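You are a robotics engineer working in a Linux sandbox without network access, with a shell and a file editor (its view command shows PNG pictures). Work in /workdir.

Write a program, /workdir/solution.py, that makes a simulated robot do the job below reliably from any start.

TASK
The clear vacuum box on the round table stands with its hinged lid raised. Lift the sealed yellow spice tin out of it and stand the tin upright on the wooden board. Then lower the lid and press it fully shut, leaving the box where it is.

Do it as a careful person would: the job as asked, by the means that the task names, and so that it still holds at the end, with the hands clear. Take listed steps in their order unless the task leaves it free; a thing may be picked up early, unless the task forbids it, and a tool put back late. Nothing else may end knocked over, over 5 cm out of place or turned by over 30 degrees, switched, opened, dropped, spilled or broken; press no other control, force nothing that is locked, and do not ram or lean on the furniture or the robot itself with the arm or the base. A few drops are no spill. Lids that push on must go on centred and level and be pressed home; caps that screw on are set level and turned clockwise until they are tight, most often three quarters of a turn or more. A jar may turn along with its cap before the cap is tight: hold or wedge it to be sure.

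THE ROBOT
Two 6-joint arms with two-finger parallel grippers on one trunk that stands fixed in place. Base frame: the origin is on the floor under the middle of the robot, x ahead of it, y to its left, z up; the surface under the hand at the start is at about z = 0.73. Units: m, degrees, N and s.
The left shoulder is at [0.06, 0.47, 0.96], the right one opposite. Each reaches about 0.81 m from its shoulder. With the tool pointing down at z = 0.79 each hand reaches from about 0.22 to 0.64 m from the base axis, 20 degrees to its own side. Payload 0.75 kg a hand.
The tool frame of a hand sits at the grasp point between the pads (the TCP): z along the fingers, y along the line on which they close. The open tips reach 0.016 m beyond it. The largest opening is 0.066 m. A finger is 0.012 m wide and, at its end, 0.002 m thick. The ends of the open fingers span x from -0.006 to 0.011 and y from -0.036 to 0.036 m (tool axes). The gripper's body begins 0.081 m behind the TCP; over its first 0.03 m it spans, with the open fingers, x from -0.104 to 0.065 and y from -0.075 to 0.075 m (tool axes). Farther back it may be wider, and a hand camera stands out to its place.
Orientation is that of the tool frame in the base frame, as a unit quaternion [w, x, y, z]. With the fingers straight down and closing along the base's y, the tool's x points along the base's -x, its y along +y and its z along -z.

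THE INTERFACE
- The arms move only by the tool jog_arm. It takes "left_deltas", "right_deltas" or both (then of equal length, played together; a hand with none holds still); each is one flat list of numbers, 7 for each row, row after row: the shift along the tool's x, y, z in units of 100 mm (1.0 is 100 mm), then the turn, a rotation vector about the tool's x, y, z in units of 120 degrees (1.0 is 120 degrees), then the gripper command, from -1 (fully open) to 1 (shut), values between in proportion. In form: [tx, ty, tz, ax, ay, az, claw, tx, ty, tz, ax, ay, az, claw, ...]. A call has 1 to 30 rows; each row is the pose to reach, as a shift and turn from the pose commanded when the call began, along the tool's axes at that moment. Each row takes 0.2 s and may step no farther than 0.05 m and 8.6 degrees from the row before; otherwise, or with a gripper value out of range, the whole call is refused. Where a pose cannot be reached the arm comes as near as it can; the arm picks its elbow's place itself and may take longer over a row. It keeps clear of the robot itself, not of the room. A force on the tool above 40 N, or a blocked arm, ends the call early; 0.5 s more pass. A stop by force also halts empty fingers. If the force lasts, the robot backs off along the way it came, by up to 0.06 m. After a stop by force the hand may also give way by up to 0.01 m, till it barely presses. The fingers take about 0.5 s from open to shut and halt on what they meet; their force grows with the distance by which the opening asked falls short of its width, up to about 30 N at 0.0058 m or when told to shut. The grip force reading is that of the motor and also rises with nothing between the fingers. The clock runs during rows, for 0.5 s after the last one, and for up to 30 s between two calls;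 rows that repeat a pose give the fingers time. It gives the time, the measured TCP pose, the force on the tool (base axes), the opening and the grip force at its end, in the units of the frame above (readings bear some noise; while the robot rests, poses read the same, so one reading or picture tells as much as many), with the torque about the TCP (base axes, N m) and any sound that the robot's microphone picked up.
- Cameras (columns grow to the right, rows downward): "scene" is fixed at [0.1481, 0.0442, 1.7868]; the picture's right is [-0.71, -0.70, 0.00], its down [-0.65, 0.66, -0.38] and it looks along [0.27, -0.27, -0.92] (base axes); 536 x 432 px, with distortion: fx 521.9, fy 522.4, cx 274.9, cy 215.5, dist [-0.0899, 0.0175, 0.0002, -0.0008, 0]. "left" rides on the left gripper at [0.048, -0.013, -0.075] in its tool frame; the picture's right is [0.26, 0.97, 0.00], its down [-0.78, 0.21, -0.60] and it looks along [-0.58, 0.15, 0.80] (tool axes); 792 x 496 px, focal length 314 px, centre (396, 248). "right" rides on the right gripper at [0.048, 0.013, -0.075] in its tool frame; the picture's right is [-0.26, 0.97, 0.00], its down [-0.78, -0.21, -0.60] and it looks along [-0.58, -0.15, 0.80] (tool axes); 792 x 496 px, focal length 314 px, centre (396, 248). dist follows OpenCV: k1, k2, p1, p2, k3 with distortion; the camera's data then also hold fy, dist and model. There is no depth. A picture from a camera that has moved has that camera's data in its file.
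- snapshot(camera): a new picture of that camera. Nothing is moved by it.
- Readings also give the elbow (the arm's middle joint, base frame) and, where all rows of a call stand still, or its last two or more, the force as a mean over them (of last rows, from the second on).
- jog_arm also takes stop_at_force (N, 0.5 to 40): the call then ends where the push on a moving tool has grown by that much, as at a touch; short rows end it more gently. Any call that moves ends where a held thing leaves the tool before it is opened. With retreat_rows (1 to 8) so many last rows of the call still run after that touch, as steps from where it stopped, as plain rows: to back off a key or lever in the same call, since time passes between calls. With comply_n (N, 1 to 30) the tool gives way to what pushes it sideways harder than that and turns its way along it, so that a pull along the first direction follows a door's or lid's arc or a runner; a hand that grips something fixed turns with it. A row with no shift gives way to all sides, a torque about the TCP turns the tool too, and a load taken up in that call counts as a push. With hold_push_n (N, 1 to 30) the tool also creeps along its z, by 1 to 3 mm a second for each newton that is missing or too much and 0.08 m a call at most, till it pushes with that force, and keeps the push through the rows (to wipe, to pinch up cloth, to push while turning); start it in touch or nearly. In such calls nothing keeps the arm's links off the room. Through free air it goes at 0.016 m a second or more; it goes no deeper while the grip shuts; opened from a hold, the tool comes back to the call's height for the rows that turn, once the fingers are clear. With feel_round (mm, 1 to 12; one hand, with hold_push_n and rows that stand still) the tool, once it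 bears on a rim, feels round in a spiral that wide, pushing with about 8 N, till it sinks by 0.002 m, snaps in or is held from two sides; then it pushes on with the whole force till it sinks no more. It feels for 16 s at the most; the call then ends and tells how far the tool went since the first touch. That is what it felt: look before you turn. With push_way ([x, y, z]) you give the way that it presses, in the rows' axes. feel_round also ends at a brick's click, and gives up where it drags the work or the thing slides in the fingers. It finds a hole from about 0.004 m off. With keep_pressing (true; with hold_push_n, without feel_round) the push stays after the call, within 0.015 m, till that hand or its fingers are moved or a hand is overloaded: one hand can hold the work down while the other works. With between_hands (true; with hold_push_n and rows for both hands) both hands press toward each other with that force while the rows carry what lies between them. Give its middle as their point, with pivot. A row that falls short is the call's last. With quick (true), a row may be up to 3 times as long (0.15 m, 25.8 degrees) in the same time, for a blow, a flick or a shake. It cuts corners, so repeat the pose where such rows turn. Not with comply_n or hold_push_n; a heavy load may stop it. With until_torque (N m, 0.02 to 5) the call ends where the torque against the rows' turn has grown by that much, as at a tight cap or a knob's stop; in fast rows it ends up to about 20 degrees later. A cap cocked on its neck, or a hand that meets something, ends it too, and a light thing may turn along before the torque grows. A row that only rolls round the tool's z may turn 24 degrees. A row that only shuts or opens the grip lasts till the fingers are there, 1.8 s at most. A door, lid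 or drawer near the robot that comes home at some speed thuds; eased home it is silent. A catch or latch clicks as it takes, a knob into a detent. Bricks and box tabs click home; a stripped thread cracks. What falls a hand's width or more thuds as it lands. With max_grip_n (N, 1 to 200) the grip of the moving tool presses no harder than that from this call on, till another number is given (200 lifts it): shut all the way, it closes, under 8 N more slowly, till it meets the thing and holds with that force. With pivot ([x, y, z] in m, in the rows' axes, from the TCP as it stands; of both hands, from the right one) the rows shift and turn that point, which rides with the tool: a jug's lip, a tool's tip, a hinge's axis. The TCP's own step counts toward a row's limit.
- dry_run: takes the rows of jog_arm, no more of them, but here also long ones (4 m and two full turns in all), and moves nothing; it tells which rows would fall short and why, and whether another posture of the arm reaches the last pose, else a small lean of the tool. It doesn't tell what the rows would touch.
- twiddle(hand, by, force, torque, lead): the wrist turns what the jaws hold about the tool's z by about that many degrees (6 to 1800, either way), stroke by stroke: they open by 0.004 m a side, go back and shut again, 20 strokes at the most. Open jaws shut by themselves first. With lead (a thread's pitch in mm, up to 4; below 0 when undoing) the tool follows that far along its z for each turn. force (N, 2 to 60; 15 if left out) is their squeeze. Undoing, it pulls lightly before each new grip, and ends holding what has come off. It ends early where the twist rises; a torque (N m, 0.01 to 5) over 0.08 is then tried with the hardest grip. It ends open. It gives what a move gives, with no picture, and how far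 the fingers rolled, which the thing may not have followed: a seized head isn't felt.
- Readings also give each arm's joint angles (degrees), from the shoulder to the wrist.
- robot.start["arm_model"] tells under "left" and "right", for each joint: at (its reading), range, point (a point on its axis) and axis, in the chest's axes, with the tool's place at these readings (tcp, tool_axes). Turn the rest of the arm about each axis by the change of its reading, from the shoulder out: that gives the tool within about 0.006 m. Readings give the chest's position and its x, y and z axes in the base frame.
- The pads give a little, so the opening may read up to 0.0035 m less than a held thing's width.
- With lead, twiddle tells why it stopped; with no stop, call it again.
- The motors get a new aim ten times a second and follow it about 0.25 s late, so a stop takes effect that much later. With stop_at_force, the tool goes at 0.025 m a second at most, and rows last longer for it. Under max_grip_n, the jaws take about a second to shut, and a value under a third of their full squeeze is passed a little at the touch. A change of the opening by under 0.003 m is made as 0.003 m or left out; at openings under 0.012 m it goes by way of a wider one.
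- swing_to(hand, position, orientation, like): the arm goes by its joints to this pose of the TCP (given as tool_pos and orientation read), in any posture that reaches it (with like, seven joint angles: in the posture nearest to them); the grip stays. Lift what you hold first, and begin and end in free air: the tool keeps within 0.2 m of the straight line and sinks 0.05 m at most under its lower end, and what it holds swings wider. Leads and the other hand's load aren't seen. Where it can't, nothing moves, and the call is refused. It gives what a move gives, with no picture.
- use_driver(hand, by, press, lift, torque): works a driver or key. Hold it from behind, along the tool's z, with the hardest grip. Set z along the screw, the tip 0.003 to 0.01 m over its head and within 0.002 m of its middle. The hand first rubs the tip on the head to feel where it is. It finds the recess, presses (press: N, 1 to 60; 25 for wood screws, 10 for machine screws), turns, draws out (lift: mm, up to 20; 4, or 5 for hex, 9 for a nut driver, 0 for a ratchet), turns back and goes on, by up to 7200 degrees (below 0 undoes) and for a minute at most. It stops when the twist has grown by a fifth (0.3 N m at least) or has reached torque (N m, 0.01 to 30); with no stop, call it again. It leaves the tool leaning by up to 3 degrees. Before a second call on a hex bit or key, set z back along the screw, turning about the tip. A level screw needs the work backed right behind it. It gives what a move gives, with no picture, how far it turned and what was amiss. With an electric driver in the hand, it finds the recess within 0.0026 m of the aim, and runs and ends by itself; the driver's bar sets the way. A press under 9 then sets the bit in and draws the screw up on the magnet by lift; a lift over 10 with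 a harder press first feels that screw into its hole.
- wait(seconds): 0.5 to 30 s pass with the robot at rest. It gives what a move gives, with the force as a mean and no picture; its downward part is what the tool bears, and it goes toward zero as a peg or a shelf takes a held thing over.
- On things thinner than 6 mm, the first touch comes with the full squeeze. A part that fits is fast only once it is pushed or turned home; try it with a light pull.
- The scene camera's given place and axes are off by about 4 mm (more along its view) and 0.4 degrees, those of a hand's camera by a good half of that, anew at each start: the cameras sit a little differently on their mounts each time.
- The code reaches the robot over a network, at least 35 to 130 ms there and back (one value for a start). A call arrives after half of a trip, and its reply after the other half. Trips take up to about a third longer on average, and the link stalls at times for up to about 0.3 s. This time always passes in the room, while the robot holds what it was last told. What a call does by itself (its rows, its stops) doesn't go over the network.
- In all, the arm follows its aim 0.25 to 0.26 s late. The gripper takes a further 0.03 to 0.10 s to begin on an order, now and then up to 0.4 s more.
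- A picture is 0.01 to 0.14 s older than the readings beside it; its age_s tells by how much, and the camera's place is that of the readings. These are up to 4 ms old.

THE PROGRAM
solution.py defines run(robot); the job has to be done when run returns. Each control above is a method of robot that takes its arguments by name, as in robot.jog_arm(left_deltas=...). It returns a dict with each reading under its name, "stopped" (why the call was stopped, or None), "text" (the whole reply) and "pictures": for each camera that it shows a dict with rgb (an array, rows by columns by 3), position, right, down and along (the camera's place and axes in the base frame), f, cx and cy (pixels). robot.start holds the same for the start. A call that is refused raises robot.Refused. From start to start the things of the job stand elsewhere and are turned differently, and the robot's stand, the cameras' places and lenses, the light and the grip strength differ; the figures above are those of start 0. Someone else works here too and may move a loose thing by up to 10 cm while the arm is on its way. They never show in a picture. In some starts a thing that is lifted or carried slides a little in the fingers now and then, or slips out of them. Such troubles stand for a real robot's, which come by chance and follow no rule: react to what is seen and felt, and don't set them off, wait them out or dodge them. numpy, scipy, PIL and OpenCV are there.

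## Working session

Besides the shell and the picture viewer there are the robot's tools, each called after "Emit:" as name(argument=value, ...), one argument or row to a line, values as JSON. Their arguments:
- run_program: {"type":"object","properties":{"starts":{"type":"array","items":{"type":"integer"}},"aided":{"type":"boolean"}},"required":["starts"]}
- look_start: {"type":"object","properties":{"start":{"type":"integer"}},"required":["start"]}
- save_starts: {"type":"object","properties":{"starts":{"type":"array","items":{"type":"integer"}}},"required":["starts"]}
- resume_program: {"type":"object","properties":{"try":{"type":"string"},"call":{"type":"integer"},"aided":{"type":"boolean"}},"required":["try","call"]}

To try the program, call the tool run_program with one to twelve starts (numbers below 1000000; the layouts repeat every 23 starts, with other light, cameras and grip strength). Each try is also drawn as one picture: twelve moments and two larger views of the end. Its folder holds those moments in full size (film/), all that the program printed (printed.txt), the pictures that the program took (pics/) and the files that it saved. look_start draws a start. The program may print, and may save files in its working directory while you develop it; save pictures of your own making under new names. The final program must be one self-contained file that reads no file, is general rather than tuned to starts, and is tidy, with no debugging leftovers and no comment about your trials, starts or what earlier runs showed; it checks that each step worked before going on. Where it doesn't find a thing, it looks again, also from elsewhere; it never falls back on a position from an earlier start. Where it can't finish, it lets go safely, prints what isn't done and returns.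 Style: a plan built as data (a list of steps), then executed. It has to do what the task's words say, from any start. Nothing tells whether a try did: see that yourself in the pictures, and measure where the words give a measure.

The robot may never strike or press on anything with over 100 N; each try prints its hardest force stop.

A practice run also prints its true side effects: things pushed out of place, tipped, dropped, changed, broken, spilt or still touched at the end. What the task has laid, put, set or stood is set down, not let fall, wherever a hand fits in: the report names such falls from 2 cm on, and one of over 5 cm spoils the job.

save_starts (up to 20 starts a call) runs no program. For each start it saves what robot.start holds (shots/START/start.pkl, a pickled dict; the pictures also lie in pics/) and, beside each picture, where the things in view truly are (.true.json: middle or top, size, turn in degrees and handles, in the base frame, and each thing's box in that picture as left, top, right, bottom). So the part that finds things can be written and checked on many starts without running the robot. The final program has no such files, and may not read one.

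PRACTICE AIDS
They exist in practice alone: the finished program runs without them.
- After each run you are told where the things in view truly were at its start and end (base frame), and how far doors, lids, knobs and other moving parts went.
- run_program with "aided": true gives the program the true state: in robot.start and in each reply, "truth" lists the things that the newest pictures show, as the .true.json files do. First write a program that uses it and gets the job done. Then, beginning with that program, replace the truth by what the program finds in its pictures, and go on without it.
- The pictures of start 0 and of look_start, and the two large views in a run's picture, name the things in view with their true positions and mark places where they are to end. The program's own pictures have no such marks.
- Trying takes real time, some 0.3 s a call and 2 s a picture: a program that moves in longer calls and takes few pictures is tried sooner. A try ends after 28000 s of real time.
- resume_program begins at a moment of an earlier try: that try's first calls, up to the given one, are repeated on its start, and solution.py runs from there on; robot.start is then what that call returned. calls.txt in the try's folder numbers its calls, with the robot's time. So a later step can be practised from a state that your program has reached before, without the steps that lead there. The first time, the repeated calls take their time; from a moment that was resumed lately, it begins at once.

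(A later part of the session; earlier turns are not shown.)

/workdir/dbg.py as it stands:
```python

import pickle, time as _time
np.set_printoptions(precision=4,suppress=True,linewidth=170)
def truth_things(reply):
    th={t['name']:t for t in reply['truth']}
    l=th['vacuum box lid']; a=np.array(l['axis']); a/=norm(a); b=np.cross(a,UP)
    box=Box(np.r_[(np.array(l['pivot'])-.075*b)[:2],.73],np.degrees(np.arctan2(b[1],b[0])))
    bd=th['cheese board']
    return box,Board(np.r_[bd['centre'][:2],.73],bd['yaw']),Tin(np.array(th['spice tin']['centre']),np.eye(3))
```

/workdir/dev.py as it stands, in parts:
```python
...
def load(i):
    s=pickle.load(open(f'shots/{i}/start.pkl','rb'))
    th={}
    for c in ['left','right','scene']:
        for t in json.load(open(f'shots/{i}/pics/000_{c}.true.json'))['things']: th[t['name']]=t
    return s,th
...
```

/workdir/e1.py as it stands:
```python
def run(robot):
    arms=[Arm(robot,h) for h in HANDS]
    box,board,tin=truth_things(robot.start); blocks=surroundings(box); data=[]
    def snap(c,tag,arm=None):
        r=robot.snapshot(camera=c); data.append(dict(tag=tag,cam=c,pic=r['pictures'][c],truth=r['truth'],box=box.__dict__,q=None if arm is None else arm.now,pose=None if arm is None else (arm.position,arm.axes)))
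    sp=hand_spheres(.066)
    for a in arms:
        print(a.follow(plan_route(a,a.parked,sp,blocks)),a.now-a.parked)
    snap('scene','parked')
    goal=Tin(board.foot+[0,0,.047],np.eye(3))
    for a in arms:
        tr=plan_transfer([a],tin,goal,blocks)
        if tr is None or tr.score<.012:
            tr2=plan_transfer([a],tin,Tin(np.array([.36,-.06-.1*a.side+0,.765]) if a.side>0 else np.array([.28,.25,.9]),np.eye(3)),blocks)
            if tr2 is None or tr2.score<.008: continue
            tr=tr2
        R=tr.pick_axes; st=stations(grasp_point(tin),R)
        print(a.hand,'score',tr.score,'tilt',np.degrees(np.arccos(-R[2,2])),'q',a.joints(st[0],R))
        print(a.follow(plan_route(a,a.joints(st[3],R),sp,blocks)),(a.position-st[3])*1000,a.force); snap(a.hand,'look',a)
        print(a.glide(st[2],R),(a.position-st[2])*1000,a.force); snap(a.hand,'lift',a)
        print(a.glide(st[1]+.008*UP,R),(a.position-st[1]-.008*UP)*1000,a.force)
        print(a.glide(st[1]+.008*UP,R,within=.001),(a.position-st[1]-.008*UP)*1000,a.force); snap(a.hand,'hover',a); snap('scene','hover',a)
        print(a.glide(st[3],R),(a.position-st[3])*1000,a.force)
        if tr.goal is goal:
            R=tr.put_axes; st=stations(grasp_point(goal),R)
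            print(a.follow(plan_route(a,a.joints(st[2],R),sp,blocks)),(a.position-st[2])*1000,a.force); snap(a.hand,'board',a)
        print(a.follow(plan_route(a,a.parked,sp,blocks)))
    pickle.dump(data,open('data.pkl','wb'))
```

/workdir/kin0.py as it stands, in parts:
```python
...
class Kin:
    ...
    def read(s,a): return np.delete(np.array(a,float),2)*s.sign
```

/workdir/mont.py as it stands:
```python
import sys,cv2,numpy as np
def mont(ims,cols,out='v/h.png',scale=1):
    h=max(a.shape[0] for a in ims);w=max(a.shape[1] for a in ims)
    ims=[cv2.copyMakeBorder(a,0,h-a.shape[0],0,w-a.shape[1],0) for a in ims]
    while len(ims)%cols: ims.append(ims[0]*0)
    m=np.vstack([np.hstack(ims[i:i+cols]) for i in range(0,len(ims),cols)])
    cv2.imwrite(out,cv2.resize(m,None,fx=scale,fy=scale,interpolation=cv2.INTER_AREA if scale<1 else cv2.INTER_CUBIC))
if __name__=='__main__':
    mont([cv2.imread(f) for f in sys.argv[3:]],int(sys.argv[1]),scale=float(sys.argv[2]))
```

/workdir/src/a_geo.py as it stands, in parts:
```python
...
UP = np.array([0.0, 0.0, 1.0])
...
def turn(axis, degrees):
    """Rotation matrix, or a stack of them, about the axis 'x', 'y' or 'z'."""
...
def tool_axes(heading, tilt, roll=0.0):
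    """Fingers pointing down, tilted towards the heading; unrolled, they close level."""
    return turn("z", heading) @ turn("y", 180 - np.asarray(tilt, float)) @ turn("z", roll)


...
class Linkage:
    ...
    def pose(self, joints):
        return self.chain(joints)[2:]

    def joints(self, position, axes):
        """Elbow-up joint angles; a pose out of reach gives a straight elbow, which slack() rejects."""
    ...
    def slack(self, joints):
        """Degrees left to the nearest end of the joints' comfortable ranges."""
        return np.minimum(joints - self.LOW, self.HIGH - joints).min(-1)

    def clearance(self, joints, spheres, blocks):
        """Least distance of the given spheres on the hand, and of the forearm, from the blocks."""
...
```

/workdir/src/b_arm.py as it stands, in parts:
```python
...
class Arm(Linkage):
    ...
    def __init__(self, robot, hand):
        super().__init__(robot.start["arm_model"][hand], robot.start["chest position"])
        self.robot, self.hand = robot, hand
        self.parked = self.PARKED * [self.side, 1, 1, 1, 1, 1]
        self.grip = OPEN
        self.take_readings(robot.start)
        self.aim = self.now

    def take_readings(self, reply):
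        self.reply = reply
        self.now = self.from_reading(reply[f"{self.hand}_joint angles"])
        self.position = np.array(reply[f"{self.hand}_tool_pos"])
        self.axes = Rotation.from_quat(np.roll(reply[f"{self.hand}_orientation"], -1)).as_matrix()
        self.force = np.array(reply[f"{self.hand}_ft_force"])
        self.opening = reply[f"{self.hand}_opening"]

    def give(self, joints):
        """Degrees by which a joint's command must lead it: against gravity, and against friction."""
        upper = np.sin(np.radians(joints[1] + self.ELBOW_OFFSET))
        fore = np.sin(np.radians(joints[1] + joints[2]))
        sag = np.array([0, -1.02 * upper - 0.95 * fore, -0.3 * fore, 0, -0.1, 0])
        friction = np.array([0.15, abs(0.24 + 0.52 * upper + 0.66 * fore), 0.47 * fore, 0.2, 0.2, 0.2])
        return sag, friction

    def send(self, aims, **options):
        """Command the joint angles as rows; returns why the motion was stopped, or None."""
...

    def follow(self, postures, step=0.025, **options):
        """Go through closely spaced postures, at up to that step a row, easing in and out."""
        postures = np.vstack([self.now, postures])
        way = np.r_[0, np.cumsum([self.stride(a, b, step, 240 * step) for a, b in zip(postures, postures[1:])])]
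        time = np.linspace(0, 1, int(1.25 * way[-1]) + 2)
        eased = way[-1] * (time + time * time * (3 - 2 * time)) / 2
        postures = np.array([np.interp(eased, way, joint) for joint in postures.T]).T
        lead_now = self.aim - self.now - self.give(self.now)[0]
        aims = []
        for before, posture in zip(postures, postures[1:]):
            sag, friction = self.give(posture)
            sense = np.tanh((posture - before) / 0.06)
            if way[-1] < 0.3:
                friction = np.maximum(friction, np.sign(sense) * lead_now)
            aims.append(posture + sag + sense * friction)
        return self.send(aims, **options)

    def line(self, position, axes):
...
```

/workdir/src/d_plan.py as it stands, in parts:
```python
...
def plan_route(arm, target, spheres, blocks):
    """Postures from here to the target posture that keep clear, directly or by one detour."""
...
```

View /workdir/v/h.png

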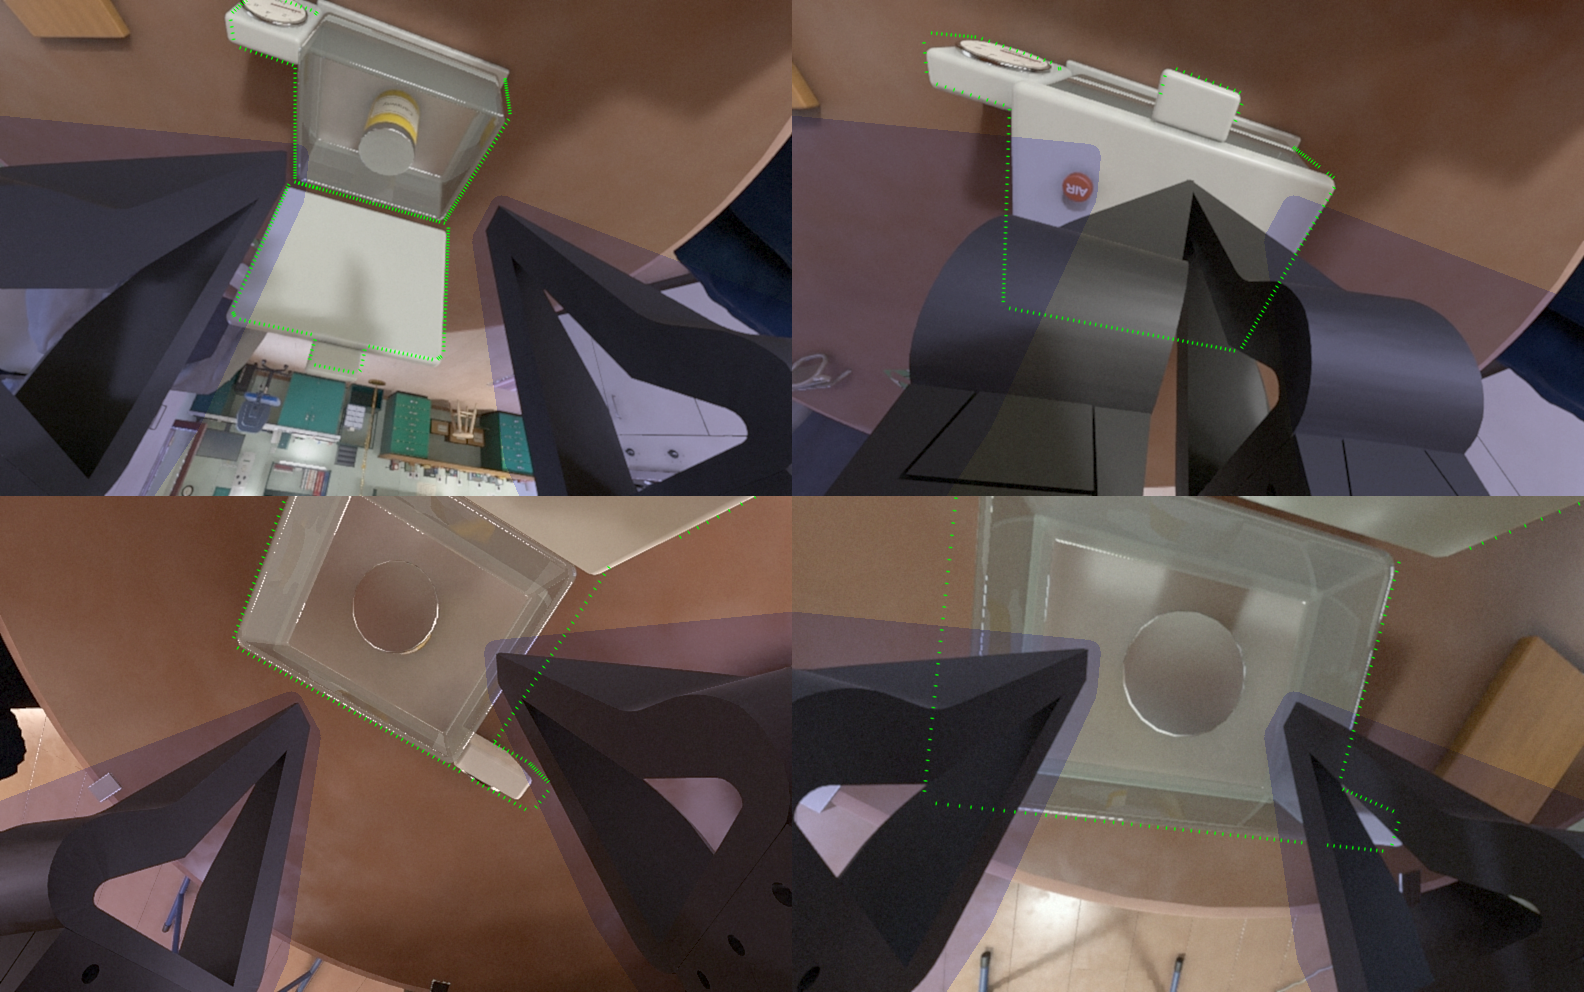

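```bash
cd /workdir; python3 - <<'E'
s=open('/workdir/src/b_arm.py').read()
s=s.replace('''        self.aim = self.now

    def take''','''        self.aim = self.now
        self.trim = np.zeros(6)

    def take''')
s=s.replace('''        return sag, friction

''','''        return sag + self.trim, friction

    def anchor(self):
        """Command the present pose outright, so that the command that rows start from is known."""
        self.trim = np.zeros(6)
        self.aim = self.now + self.give(self.now)[0]
        position, axes = self.pose(self.aim)
        try:
            self.take_readings(self.robot.swing_to(
                hand=self.hand, position=position.tolist(),
                orientation=np.roll(Rotation.from_matrix(axes).as_quat(), 1).tolist(),
                like=self.reply[f"{self.hand}_joint angles"]))
        except self.robot.Refused as refusal:
            print('anchor refused', refusal)

''')
s=s.replace('''        lead_now = self.aim - self.now - self.give(self.now)[0]
''','')
s=s.replace('''            if way[-1] < 0.3:
                friction = np.maximum(friction, np.sign(sense) * lead_now)
''','')
s=s.replace('''        return self.send(aims, **options)
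''','''        stopped = self.send(aims, **options)
        if free and not stopped:
            self.trim += np.clip(0.7 * (postures[-1] - self.now) * np.abs(sense), -0.6, 0.6)
        return stopped
''')
s=s.replace("def follow(self, postures, step=0.025, **options):","def follow(self, postures, step=0.025, free=True, **options):")
open('/workdir/src/b_arm.py','w').write(s)
s=open('/workdir/e1.py').read()
s=s.replace("    for a in arms:\n        print(a.follow(plan_route(a,a.parked,sp,blocks)),a.now-a.parked)","    for a in arms:\n        q=a.now; a.anchor(); print(a.now-q,a.follow(plan_route(a,a.parked,sp,blocks)),a.now-a.parked)")
s=s.replace("        print(a.follow(plan_route(a,a.parked,sp,blocks)))","""        for hd,ti,ro,back,up in ((0,15,0,.12,.22),(35*a.side+10,25,0,.13,.14),(45*a.side,0,180,.16,.2),(20+50*a.side,35,0,.18,.16)):
            R=tool_axes(box.heading+hd,ti,ro); P=tin.middle+up*UP-back*turn('z',box.heading+hd)[:,0]; q=a.joints(P,R)
            if a.slack(q)>0 and a.clearance(q,sp,blocks)>.03:
                a.follow(plan_route(a,q,sp,blocks)); snap(a.hand,'extra',a)
        print(a.follow(plan_route(a,a.parked,sp,blocks)))""")
s=s.replace("(a.position-st[3])*1000","((a.position-st[3])*1000).round(1)").replace("(a.position-st[2])*1000","((a.position-st[2])*1000).round(1)").replace("(a.position-st[1]-.008*UP)*1000","((a.position-st[1]-.008*UP)*1000).round(1)")
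open('/workdir/e1.py','w').write(s)
E
cat src/a_geo.py src/b_arm.py src/d_plan.py dbg.py e1.py > solution.py
```

```text
(no output)
```

Emit:
run_program(
  starts=[8,17,21,22,35,6],
  aided=true,
)

```text
start 8: the program ran to its end; ended at 61 s after 30 calls; force stops 0; side effects: none; picture: runs/008_start8/film.png
truly, at the start (base frame, m): spice tin middle [0.436, 0.3, 0.771], turned -90.0 degrees; cheese board middle [0.378, -0.045, 0.736], turned -162.0 degrees; vacuum box lid middle [0.503, 0.301, 0.899], turned to 90.0 degrees (shut 0.0, open 90.0); vacuum box pump middle [0.551, 0.34, 0.887], slid to -0.0 (shut 0.0, open 0.028); vacuum box middle [0.436, 0.275, 0.767], turned -90.0 degrees
truly, at the end (base frame, m): spice tin middle [0.436, 0.3, 0.771], turned -90.0 degrees; cheese board middle [0.378, -0.045, 0.736], turned -162.0 degrees; vacuum box lid middle [0.503, 0.301, 0.899], turned to 90.0 degrees (shut 0.0, open 90.0)
truly, parts that move: vacuum box lid turns from 0 (shut) to 90 (open) degrees: 90 at the start, 90 to 90 on the way, 90 at the end; vacuum box pump slides from 0 (shut) to 28 (open) mm: -0 at the start, -0 to -0 on the way, -0 at the end
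[0. 0. 0. 0. 0. 0.] None [-0.6  0.1 -0.2  0.2 -0.1 -0.3]
[-0.1  0.   0.   0.   0.1 -0.1] None [ 0.5 -0.2  0.1 -0.1 -0.2  0.4]
left score 0.026544288628910877 tilt 20.00000000000001 q [-28.2233  21.9392 120.8477  23.6847  20.4466 134.7392]
None [ 1.2  2.1 -0.6] [ 2.4 -0.6  7.5]
None [-1.6  2.   0.8] [-12.1   5.9   2. ]
None [ 0.9 -0.8  2. ] [ 3.2 -1.5  6.9]
None [0.4 0.  0.5] [-0.6 -1.3 -7.4]
None [0.1 0.8 1.2] [12.2 -6.5 -4.2]
None [-0.6  1.3  1.5] [-12.1  23.6  -1.1]
None

start 17: the program ran to its end; ended at 55 s after 27 calls; force stops 0; side effects: none; picture: runs/008_start17/film.png
truly, at the start (base frame, m): spice tin middle [0.556, 0.01, 0.771], turned -135.0 degrees; cheese board middle [0.398, -0.24, 0.736], turned 126.0 degrees; vacuum box lid middle [0.604, -0.037, 0.899], turned to 90.0 degrees (shut 0.0, open 90.0); vacuum box middle [0.538, -0.008, 0.767], turned -135.0 degrees
truly, at the end (base frame, m): spice tin middle [0.556, 0.01, 0.771], turned -135.0 degrees; cheese board middle [0.398, -0.24, 0.736], turned 126.0 degrees; vacuum box lid middle [0.604, -0.037, 0.899], turned to 90.0 degrees (shut 0.0, open 90.0)
truly, parts that move: vacuum box lid turns from 0 (shut) to 90 (open) degrees: 90 at the start, 90 to 90 on the way, 90 at the end; vacuum box pump slides from 0 (shut) to 28 (open) mm: -0 at the start, -0 to -0 on the way, -0 at the end
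[ 0.1  0.   0.2  0.  -0.4  0. ] None [-0.3  0.1 -0.2  0.1 -0.2 -0.1]
[0.1 0.  0.  0.  0.  0. ] None [ 0.1 -0.3  0.3  0.   0.  -0.2]
left score 0.02448792827910453 tilt 25.000000000000004 q [ -41.5441   66.0679   34.7862   -5.3969   54.6316 -167.375 ]
None [-1.   2.7  0.3] [-16.8  15.5   0.3]
None [0.4 0.9 0.2] [-25.1  23.9  -3.3]
None [-1.4  1.8 -6.5] [-4.4  4.2 -5.8]
None [0.7 0.6 0.3] [ 3.6 -2.9 -7.3]
None [-0.3 -0.2  2.6] [ 19.  -16.4  -1.6]
None

start 21: the program ran to its end; ended at 118 s after 53 calls; force stops 0; side effects: none; picture: runs/008_start21/film.png
truly, at the start (base frame, m): spice tin middle [0.49, -0.066, 0.771], turned -135.0 degrees; cheese board middle [0.37, -0.293, 0.736], turned -82.0 degrees; vacuum box lid middle [0.538, -0.113, 0.899], turned to 90.0 degrees (shut 0.0, open 90.0); vacuum box pump middle [0.599, -0.119, 0.887], slid to -0.0 (shut 0.0, open 0.028); vacuum box middle [0.472, -0.083, 0.767], turned -135.0 degrees
truly, at the end (base frame, m): spice tin middle [0.49, -0.066, 0.771], turned -135.0 degrees; cheese board middle [0.37, -0.293, 0.736], turned -82.0 degrees; vacuum box lid middle [0.538, -0.113, 0.899], turned to 90.0 degrees (shut 0.0, open 90.0)
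truly, parts that move: vacuum box lid turns from 0 (shut) to 90 (open) degrees: 90 at the start, 90 to 90 on the way, 90 at the end; vacuum box pump slides from 0 (shut) to 28 (open) mm: -0 at the start, -0 to -0 on the way, -0 at the end
[ 0.   0.   0.   0.  -0.1  0. ] None [-0.3  0.2 -0.2 -0.   0.  -0.1]
[ 0.   0.  -0.1  0.   0.2  0. ] None [ 0.1 -0.5  0.1  0.   0.  -0.1]
left score 0.024147464535787977 tilt 32.5 q [-52.6102  62.4805  44.5222   7.042   41.0056 167.3967]
None [0.7 2.8 1. ] [-11.   16.3   0.5]
None [ 0.3  0.4 -0.7] [-20.1  25.7  -1.5]
None [1.6 0.8 2.3] [ 5.  -5.3  6.1]
None [-0.7  2.  -2. ] [ 11.7 -14.5   0.6]
None [ 0.8 -0.4  3.3] [ 15.  -18.7  -3. ]
None
right score 0.025566538043992216 tilt 20.00000000000001 q [ 49.8113  59.2685  47.1492 -20.8768  71.8008 -91.9134]
None [ 0.6 -0.9 -3.8] [-18.4 -27.   -3.2]
None [-0.1  1.8  0.9] [5.2 9.  5.5]
None [-0.6 -1.1 -0.3] [6.1 6.2 5.8]
None [-0.7  0.4 -0.4] [ 9.3 13.   3.1]
None [ 1.  -0.7  3.4] [-2.9 -5.5 -8.4]
None [0.9 2.4 1.4] [ 9.7 11.1 -2.2]
None

start 22: the program ran to its end; ended at 78 s after 32 calls; force stops 0; side effects: none; picture: runs/008_start22/film.png
truly, at the start (base frame, m): spice tin middle [0.574, -0.079, 0.771], turned -135.0 degrees; cheese board middle [0.419, -0.344, 0.736], turned -169.0 degrees; vacuum box lid middle [0.622, -0.126, 0.899], turned to 90.0 degrees (shut 0.0, open 90.0); vacuum box pump middle [0.684, -0.132, 0.887], slid to -0.0 (shut 0.0, open 0.028); vacuum box middle [0.556, -0.097, 0.767], turned -135.0 degrees
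truly, at the end (base frame, m): spice tin middle [0.574, -0.079, 0.771], turned -135.0 degrees; cheese board middle [0.419, -0.344, 0.736], turned -169.0 degrees; vacuum box lid middle [0.622, -0.126, 0.899], turned to 90.0 degrees (shut 0.0, open 90.0)
truly, parts that move: vacuum box lid turns from 0 (shut) to 90 (open) degrees: 90 at the start, 90 to 90 on the way, 90 at the end; vacuum box pump slides from 0 (shut) to 28 (open) mm: -0 at the start, -0 to -0 on the way, -0 at the end
[ 0.   0.   0.4  0.  -0.3  0. ] None [-0.4 -0.3  0.3  0.1 -0.1 -0. ]
[ 0.   0.   0.   0.  -0.2  0. ] None [ 0.4 -0.2  0.2 -0.1 -0.1  0.3]
right score 0.013580455464231702 tilt 20.00000000000001 q [  41.2789   65.2601   35.1131  -14.4119   65.0372 -134.2902]
None [ 0.7 -3.2  0.3] [-16.3 -16.1  -0.8]
None [ 0.5 -0.3  0.9] [-25.1 -19.9  -1.9]
None [ 1.3 -0.8  1.3] [9.4 6.4 3.5]
None [-1.1  0.1  0.5] [-15.3 -15.3  -1.9]
None [ 0.1 -0.1  1.2] [21.  20.  -1.6]
None [-1.   1.1 -0.3] [11.9  7.1 -2.7]
None

start 35: the program ran to its end; ended at 72 s after 31 calls; force stops 0; side effects: tin was dragged, not carried; picture: runs/008_start35/film.png
truly, at the start (base frame, m): spice tin middle [0.559, -0.064, 0.771], turned -135.0 degrees; cheese board middle [0.264, -0.209, 0.736], turned 119.0 degrees; vacuum box lid middle [0.607, -0.112, 0.899], turned to 90.0 degrees (shut 0.0, open 90.0); vacuum box middle [0.542, -0.082, 0.767], turned -135.0 degrees
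truly, at the end (base frame, m): spice tin middle [0.509, -0.086, 0.771], turned -134.0 degrees; cheese board middle [0.264, -0.209, 0.736], turned 119.0 degrees; vacuum box lid middle [0.607, -0.112, 0.899], turned to 90.0 degrees (shut 0.0, open 90.0)
truly, parts that move: vacuum box lid turns from 0 (shut) to 90 (open) degrees: 90 at the start, 90 to 90 on the way, 90 at the end
[ 0.   0.   0.2  0.  -0.4  0. ] None [-0.3 -0.1 -0.2 -0.   0.1 -0.3]
[-0.1  0.   0.   0.   0.   0. ] None [ 0.1 -0.3  0.1 -0.1 -0.1 -0.3]
right score 0.01240750233774283 tilt 20.00000000000001 q [  43.323    64.9243   35.8264  -14.9835   65.182  -132.0418]
None [ 0.2 -0.6 -1.8] [-17.3 -18.9  -1.6]
None [-0.2 -0.6  0.2] [-24.1 -22.2  -2.9]
None [ 0.4 -0.4  0. ] [4.1 3.5 5. ]
None [ 0.4 -0.9 -1.5] [-22.7 -23.2  -0.5]
None [ 0.2 -0.2  0.9] [20.2 20.2 -1.4]
None [-1.   0.9  1.5] [ 8.6 12.4 -4.5]
None

start 6: the program ran to its end; ended at 103 s after 48 calls; force stops 0; side effects: none; picture: runs/008_start6/film.png
truly, at the start (base frame, m): spice tin middle [0.457, 0.038, 0.771], turned -135.0 degrees; cheese board middle [0.388, -0.216, 0.736], turned 124.0 degrees; vacuum box lid middle [0.505, -0.009, 0.899], turned to 90.0 degrees (shut 0.0, open 90.0); vacuum box air key middle [0.477, -0.053, 0.927], slid to -0.0 (shut 0.0, open 0.003); vacuum box pump middle [0.566, -0.015, 0.887], slid to -0.0 (shut 0.0, open 0.028); vacuum box middle [0.439, 0.021, 0.767], turned -135.0 degrees
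truly, at the end (base frame, m): spice tin middle [0.497, 0.038, 0.771], turned -135.0 degrees; cheese board middle [0.388, -0.216, 0.736], turned 124.0 degrees; vacuum box lid middle [0.505, -0.009, 0.899], turned to 90.0 degrees (shut 0.0, open 90.0)
truly, parts that move: vacuum box lid turns from 0 (shut) to 90 (open) degrees: 90 at the start, 90 to 90 on the way, 90 at the end; vacuum box air key slides from 0 (shut) to 3 (open) mm: -0 at the start, -0 to -0 on the way, -0 at the end; vacuum box pump slides from 0 (shut) to 28 (open) mm: -0 at the start, -0 to -0 on the way, -0 at the end
[0. 0. 0. 0. 0. 0.] None [ 0.2  0.2 -0.2 -0.2  0.   0.4]
[0. 0. 0. 0. 0. 0.] None [ 0.6 -0.2 -0.1 -0.1  0.1  0.1]
left score 0.027185271101613125 tilt 20.00000000000001 q [-49.4318  46.5516  72.529    8.7897  42.1062 157.0169]
None [-2.3 -0.4  1. ] [-10.5  14.2  -0.8]
None [-2.2 -1.5  0.7] [-14.9  16.8  -0.9]
None [-0.4  1.1 -0.7] [ 2.4 -3.3  6.5]
None [-0.1  0.6  0.4] [-10.   13.    0.6]
None [ 0.7 -0.2  0.2] [ 11.7 -14.1  -2.9]
None
right score 0.009073912073345307 tilt 25.000000000000004 q [ 57.7233  63.3861  40.2031 -21.5428  61.4118  57.6225]
None [ 4.1 -3.2 -1.4] [-10.4 -21.2  -1.1]
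None [-0.  -0.7  0.4] [-16.3 -26.9  -1.8]
None [0.4 0.6 0.5] [2.3 4.8 5.6]
None [-0.1 -1.1  2.6] [ -9.2 -17.4   1.7]
None [-0.7 -2.1 -0.6] [12.5 21.3 -2.9]
None
```

```bash
cd /workdir; cat > t6.py <<'E'
import pickle,sys,cv2
from mont import mont
ims=[]
for r in ['008_start35','008_start6']:
    D=pickle.load(open(f'runs/{r}/data.pkl','rb'))
    print([(d['tag'],d['cam'][0],[t['centre'][:2] for t in d['truth'] if t['name']=='spice tin']) for d in D])
    for tag in ('look','lift','hover'):
        ims.append([d for d in D if d['tag']==tag and d['cam']!='scene'][0]['pic']['rgb'][...,::-1].copy())
mont(ims,3,scale=.6)
E
python3 t6.py
```

```text
[('parked', 's', [[0.559, -0.064]]), ('look', 'r', [[0.559, -0.064]]), ('lift', 'r', [[0.559, -0.064]]), ('hover', 'r', [[0.509, -0.086]]), ('hover', 's', [[0.509, -0.086]]), ('board', 'r', [[0.509, -0.086]]), ('extra', 'r', [[0.509, -0.086]]), ('extra', 'r', [[0.509, -0.086]]), ('extra', 'r', [[0.509, -0.086]])]
[('parked', 's', [[0.457, 0.038]]), ('look', 'l', [[0.457, 0.038]]), ('lift', 'l', [[0.457, 0.038]]), ('hover', 'l', [[0.497, 0.038]]), ('hover', 's', [[0.497, 0.038]]), ('extra', 'l', [[0.497, 0.038]]), ('extra', 'l', [[0.497, 0.038]]), ('extra', 'l', []), ('extra', 'l', [[0.497, 0.038]]), ('look', 'r', [[0.497, 0.038]]), ('lift', 'r', [[0.497, 0.038]]), ('hover', 'r', [[0.497, 0.038]]), ('hover', 's', [[0.497, 0.038]]), ('extra', 'r', [[0.497, 0.038]]), ('extra', 'r', [[0.497, 0.038]])]
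```

View /workdir/v/h.png

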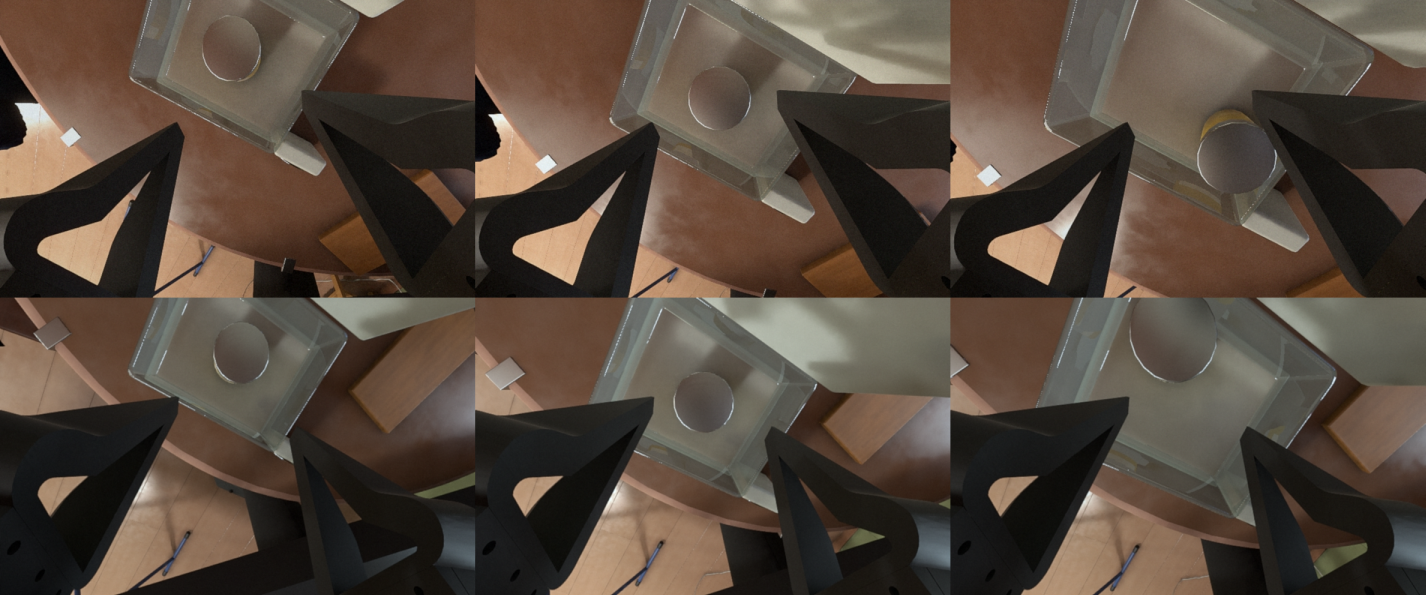

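```bash
cd /workdir && ls && wc -l src/* && cat src/a_geo.py src/b_arm.py
```

```text
dbg.py
dev.py
e1.py
env.py
kin0.py
lib0.py
mont.py
pics
runs
shots
solution.py
src
start0
t1.py
t2.py
t3.py
t4.py
t5.py
t6.py
t7.py
t8.py
tab.py
v
  234 src/a_geo.py
  119 src/b_arm.py
  277 src/c_see.py
   90 src/d_plan.py
  720 total
"""Take the spice tin out of the vacuum box, stand it on the board, and press the lid shut.

Lengths are in metres, angles in degrees and forces in newtons, in the robot's base frame.
"""
from dataclasses import dataclass, replace
from itertools import product

import cv2
import numpy as np
from scipy.optimize import least_squares
from scipy.spatial.transform import Rotation

HANDS = ("left", "right")
UP = np.array([0.0, 0.0, 1.0])
TABLE_Z = 0.73


class Trouble(Exception):
    """A step went wrong; the message says how."""


# ---------------------------------------------------------------- geometry

def turn(axis, degrees):
    """Rotation matrix, or a stack of them, about the axis 'x', 'y' or 'z'."""
    angle = np.radians(np.asarray(degrees, float))
    i, j, k = {"x": (1, 2, 0), "y": (2, 0, 1), "z": (0, 1, 2)}[axis]
    matrix = np.zeros(angle.shape + (3, 3))
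    matrix[..., k, k] = 1
    matrix[..., i, i] = matrix[..., j, j] = np.cos(angle)
    matrix[..., j, i], matrix[..., i, j] = np.sin(angle), -np.sin(angle)
    return matrix


def rotation_vector(matrix):
    return Rotation.from_matrix(matrix).as_rotvec(degrees=True)


def rotation_matrix(vector):
    return Rotation.from_rotvec(vector, degrees=True).as_matrix()


def transposed(matrices):
    return np.swapaxes(matrices, -1, -2)


def norm(vectors):
    return np.linalg.norm(vectors, axis=-1)


def tool_axes(heading, tilt, roll=0.0):
    """Fingers pointing down, tilted towards the heading; unrolled, they close level."""
    return turn("z", heading) @ turn("y", 180 - np.asarray(tilt, float)) @ turn("z", roll)


@dataclass
class Block:
    """A cuboid that spans low..high in the frame given by origin and axes."""
    origin: np.ndarray
    axes: np.ndarray
    low: tuple
    high: tuple

    def corners(self):
        return self.origin + np.array(list(product(*zip(self.low, self.high)))) @ self.axes.T

    def distance(self, points):
        local = (points - self.origin) @ self.axes
        beyond = np.maximum(self.low - local, local - self.high)
        return norm(np.maximum(beyond, 0)) + np.minimum(beyond.max(-1), 0)


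# ---------------------------------------------------------------- the things of the job

@dataclass
class Box:
    """The vacuum box. Its x runs from its middle to the hinge, its y along the hinge."""
    foot: np.ndarray
    heading: float
    lid_angle: float = 90.0

    FLOOR = 0.006

    @property
    def axes(self):
        return turn("z", self.heading)

    def lid_frame(self):
        """Origin on the hinge, -x towards the tab, z out of the lid's outer face."""
        return self.foot + self.axes @ [0.075, 0, 0.092], self.axes @ turn("y", self.lid_angle)

    def parts(self):
        body, lid = (self.foot, self.axes), self.lid_frame()
        return {
            "tub": Block(*body, (-0.075, -0.09, 0), (0.075, 0.09, 0.075)),
            "base": Block(*body, (-0.075, -0.09, 0), (0.075, 0.09, 0.006)),
            "gauge": Block(*body, (-0.077, -0.14, 0.02), (-0.055, -0.09, 0.07)),
            "lid": Block(*lid, (-0.15, -0.09, -0.016), (0, 0.09, 0)),
            "tab": Block(*lid, (-0.175, -0.02, -0.013), (-0.15, 0.02, -0.003)),
            "pump": Block(*lid, (-0.083, 0.022, 0), (-0.047, 0.058, 0.054)),
            "key": Block(*lid, (-0.113, -0.058, 0), (-0.097, -0.042, 0.007)),
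        }

    def solids(self):
        """The parts as a hand meets them, with the tub hollow."""
        parts = self.parts()
        tub = parts.pop("tub")
        for axis, side in product((0, 1), (0, 1)):
            low, high = list(tub.low), list(tub.high)
            if side:
                low[axis] = high[axis] - 0.005
            else:
                high[axis] = low[axis] + 0.005
            parts[f"wall{axis}{side}"] = replace(tub, low=tuple(low), high=tuple(high))
        return parts

    def holds(self, point):
        local = (point - self.foot) @ self.axes
        return abs(local[0]) < 0.075 and abs(local[1]) < 0.09


@dataclass
class Board:
    foot: np.ndarray
    heading: float

    HALF_LENGTH, HALF_WIDTH, HEIGHT = 0.09, 0.05, 0.012

    def block(self):
        return Block(self.foot, turn("z", self.heading), (-self.HALF_LENGTH, -self.HALF_WIDTH, 0),
                     (self.HALF_LENGTH, self.HALF_WIDTH, self.HEIGHT))

    def inset(self, point):
        """How far the point lies inside the board's outline."""
        local = np.abs((point - self.foot) @ turn("z", self.heading))
        return min(self.HALF_LENGTH - local[0], self.HALF_WIDTH - local[1])


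@dataclass
class Tin:
    """The spice tin; the z of its axes runs from its foot to its cap."""
    middle: np.ndarray
    axes: np.ndarray

    RADIUS, HEIGHT = 0.026, 0.07

    @property
    def upright(self):
        return self.axes[2, 2] > 0.9

    def block(self):
        half = np.array([self.RADIUS, self.RADIUS, self.HEIGHT / 2])
        return Block(self.middle, self.axes, tuple(-half), tuple(half))


TABLE = Block(np.zeros(3), np.eye(3), (-2, -2, 0), (2, 2, TABLE_Z))
PLATFORM = Block(np.zeros(3), np.eye(3), (-0.25, -0.6, 0.78), (0.182, 0.6, 0.835))


# ---------------------------------------------------------------- the arm's shape

def hand_spheres(opening):
    """Spheres (x, y, z, radius in the tool frame) that fill the hand; the fingertips come first."""
    gap = opening / 2
    one_side = [
        (0.002, gap + 0.001, 0.012, 0.005), (0.001, gap + 0.004, -0.002, 0.008),
        (0.008, gap + 0.009, -0.022, 0.010), (-0.008, gap + 0.009, -0.022, 0.010),
        (0.016, gap + 0.015, -0.044, 0.012), (-0.016, gap + 0.015, -0.044, 0.012),
        (0.009, gap + 0.017, -0.063, 0.013), (-0.009, gap + 0.017, -0.063, 0.013),
        (0.009, 0.063, -0.085, 0.015), (-0.009, 0.063, -0.085, 0.015),
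        (0.009, 0.025, -0.085, 0.015), (-0.009, 0.025, -0.085, 0.015),
        (0.052, 0.013, -0.078, 0.012), (0.030, 0.013, -0.083, 0.008),
        (-0.097, 0.013, -0.105, 0.011), (-0.105, 0.013, -0.116, 0.011), (-0.073, 0.012, -0.122, 0.014),
    ]
    spheres = [(x, side * y, z, r) for x, y, z, r in one_side for side in (1, -1)]
    return np.array(spheres + [(-0.012, 0, -0.115, 0.032), (0, 0, -0.16, 0.042), (0, 0, -0.2, 0.042)])


class Linkage:
    """Kinematics of one arm. Joints: waist, shoulder, elbow, forearm roll, wrist bend, wrist roll."""
    UPPER, FORE, HAND, ELBOW_OFFSET = 0.30594, 0.3, 0.2, 11.31
    LOW = np.array([-110, -70, 30, -160, 10, -169])
    HIGH = np.array([110, 67, 150, 160, 121, 169])

    def __init__(self, model, chest):
        self.shoulder = np.add(model["point"][1], chest)
        self.side = model["axis"][0][2]

    def from_reading(self, angles):
        return np.delete(angles, 2) * [self.side, 1, 1, self.side, 1, self.side]

    def chain(self, joints):
        """Elbow, wrist, TCP and tool axes."""
        q = np.moveaxis(joints, -1, 0)
        waist = turn("z", q[0])
        elbow = self.shoulder + self.UPPER * (waist @ turn("y", q[1] + self.ELBOW_OFFSET))[..., 2]
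        forearm = waist @ turn("y", q[1] + q[2])
        wrist = elbow + self.FORE * forearm[..., 2]
        axes = forearm @ turn("z", q[3]) @ turn("y", q[4]) @ turn("z", q[5])
        return elbow, wrist, wrist + self.HAND * axes[..., 2], axes

    def pose(self, joints):
        return self.chain(joints)[2:]

    def joints(self, position, axes):
        """Elbow-up joint angles; a pose out of reach gives a straight elbow, which slack() rejects."""
        wrist = position - self.HAND * axes[..., 2] - self.shoulder
        span = norm(wrist)

        def angle(a, b, opposite):
            return np.degrees(np.arccos(np.clip((a * a + b * b - opposite ** 2) / (2 * a * b), -1, 1)))

        waist = np.degrees(np.arctan2(wrist[..., 1], wrist[..., 0]))
        upper = np.degrees(np.arccos(wrist[..., 2] / span)) - angle(span, self.UPPER, self.FORE)
        bend = 180 - angle(self.UPPER, self.FORE, span)
        m = transposed(turn("z", waist) @ turn("y", upper + bend)) @ axes
        wrist_angles = np.degrees([np.arctan2(m[..., 1, 2], m[..., 0, 2]),
                                   np.arccos(np.clip(m[..., 2, 2], -1, 1)),
                                   np.arctan2(m[..., 2, 1], -m[..., 2, 0])])
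        return np.stack([waist, upper - self.ELBOW_OFFSET, bend + self.ELBOW_OFFSET, *wrist_angles], -1)

    def slack(self, joints):
        """Degrees left to the nearest end of the joints' comfortable ranges."""
        return np.minimum(joints - self.LOW, self.HIGH - joints).min(-1)

    def clearance(self, joints, spheres, blocks):
        """Least distance of the given spheres on the hand, and of the forearm, from the blocks."""
        elbow, wrist, position, axes = self.chain(joints)
        points = position[..., None, :] + spheres[:, :3] @ transposed(axes)
        along = np.array([[0.2], [0.4], [0.7], [1.0]])
        forearm = wrist[..., None, :] + along * (elbow - wrist)[..., None, :]
        points = np.concatenate([points, forearm], -2)
        radii = np.r_[spheres[:, 3], 0.05, 0.045, 0.04, 0.04]
        return np.min([(block.distance(points) - radii).min(-1) for block in blocks], 0)


# ---------------------------------------------------------------- moving an arm

OPEN, SHUT = -1.0, 1.0
FULL_OPENING = 0.066


class Arm(Linkage):
    """One arm. It keeps track of the commanded joints and leads them by the joints' sag and friction."""
    PARKED = np.array([-35.0, -28, 100, 0, 105, 0])

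    def __init__(self, robot, hand):
        super().__init__(robot.start["arm_model"][hand], robot.start["chest position"])
        self.robot, self.hand = robot, hand
        self.parked = self.PARKED * [self.side, 1, 1, 1, 1, 1]
        self.grip = OPEN
        self.take_readings(robot.start)
        self.aim = self.now
        self.trim = np.zeros(6)

    def take_readings(self, reply):
        self.reply = reply
        self.now = self.from_reading(reply[f"{self.hand}_joint angles"])
        self.position = np.array(reply[f"{self.hand}_tool_pos"])
        self.axes = Rotation.from_quat(np.roll(reply[f"{self.hand}_orientation"], -1)).as_matrix()
        self.force = np.array(reply[f"{self.hand}_ft_force"])
        self.opening = reply[f"{self.hand}_opening"]

    def give(self, joints):
        """Degrees by which a joint's command must lead it: against gravity, and against friction."""
        upper = np.sin(np.radians(joints[1] + self.ELBOW_OFFSET))
        fore = np.sin(np.radians(joints[1] + joints[2]))
        sag = np.array([0, -1.02 * upper - 0.95 * fore, -0.3 * fore, 0, -0.1, 0])
        friction = np.array([0.15, abs(0.24 + 0.52 * upper + 0.66 * fore), 0.47 * fore, 0.2, 0.2, 0.2])
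        return sag + self.trim, friction

    def anchor(self):
        """Command the present pose outright, so that the command that rows start from is known."""
        self.trim = np.zeros(6)
        self.aim = self.now + self.give(self.now)[0]
        position, axes = self.pose(self.aim)
        try:
            self.take_readings(self.robot.swing_to(
                hand=self.hand, position=position.tolist(),
                orientation=np.roll(Rotation.from_matrix(axes).as_quat(), 1).tolist(),
                like=self.reply[f"{self.hand}_joint angles"]))
        except self.robot.Refused as refusal:
            print('anchor refused', refusal)

    def send(self, aims, **options):
        """Command the joint angles as rows; returns why the motion was stopped, or None."""
        rows, last = [], self.aim
        for aim in aims:
            count = int(np.ceil(self.stride(last, aim, 0.04, 7.0))) or 1
            rows += list(np.linspace(last, aim, count + 1)[1:])
            last = aim
        for first in range(0, len(rows), 30):
            chunk = np.array(rows[first:first + 30])
            start, start_axes = self.pose(self.aim)
            positions, axes = self.pose(chunk)
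            deltas = np.c_[(positions - start) @ start_axes / 0.1, rotation_vector(start_axes.T @ axes) / 120,
                           np.full(len(chunk), self.grip)]
            self.take_readings(self.robot.jog_arm(**{f"{self.hand}_deltas": deltas.ravel().tolist()}, **options))
            self.aim = chunk[-1]
            if "commanded pose is now the measured one" in self.reply["text"]:
                self.aim = self.now
            if self.reply["stopped"]:
                return self.reply["stopped"]
        return None

    def stride(self, first, second, length, angle):
        """The way between two postures, counted in steps of that length or angle."""
        (p, a), (q, b) = self.pose(first), self.pose(second)
        return max(norm(q - p) / length, norm(rotation_vector(a.T @ b)) / angle, np.abs(second - first).max() / angle)

    def follow(self, postures, step=0.025, free=True, **options):
        """Go through closely spaced postures, at up to that step a row, easing in and out."""
        postures = np.vstack([self.now, postures])
        way = np.r_[0, np.cumsum([self.stride(a, b, step, 240 * step) for a, b in zip(postures, postures[1:])])]
        time = np.linspace(0, 1, int(1.25 * way[-1]) + 2)
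        eased = way[-1] * (time + time * time * (3 - 2 * time)) / 2
        postures = np.array([np.interp(eased, way, joint) for joint in postures.T]).T
        aims = []
        for before, posture in zip(postures, postures[1:]):
            sag, friction = self.give(posture)
            sense = np.tanh((posture - before) / 0.06)
            aims.append(posture + sag + sense * friction)
        stopped = self.send(aims, **options)
        if free and not stopped:
            self.trim += np.clip(0.7 * (postures[-1] - self.now) * np.abs(sense), -0.6, 0.6)
        return stopped

    def line(self, position, axes):
        """Postures along the straight line from here to that pose."""
        share = np.linspace(0, 1, 13)[1:, None]
        twist = rotation_vector(self.axes.T @ axes)
        postures = self.joints(self.position + share * (position - self.position),
                               self.axes @ rotation_matrix(share * twist))
        if self.slack(postures).min() < -5:
            raise Trouble(f"the {self.hand} arm cannot reach {position.round(3)}")
        return postures

    def glide(self, position, axes, step=0.012, within=None):
        """Move in a straight line and, if asked, correct till the TCP reads within that distance."""
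        stopped = self.follow(self.line(position, axes), step)
        for _ in range(3):
            if stopped or within is None or norm(self.position - position) < within:
                break
            stopped = self.follow(self.line(position, axes))
        return stopped

    def relax(self):
        """Stop pushing, whichever way the arm was last driven."""
        self.send([self.now + self.give(self.now)[0]])

    def set_grip(self, grip):
        self.grip = grip
        self.send([self.aim] * 4)
```

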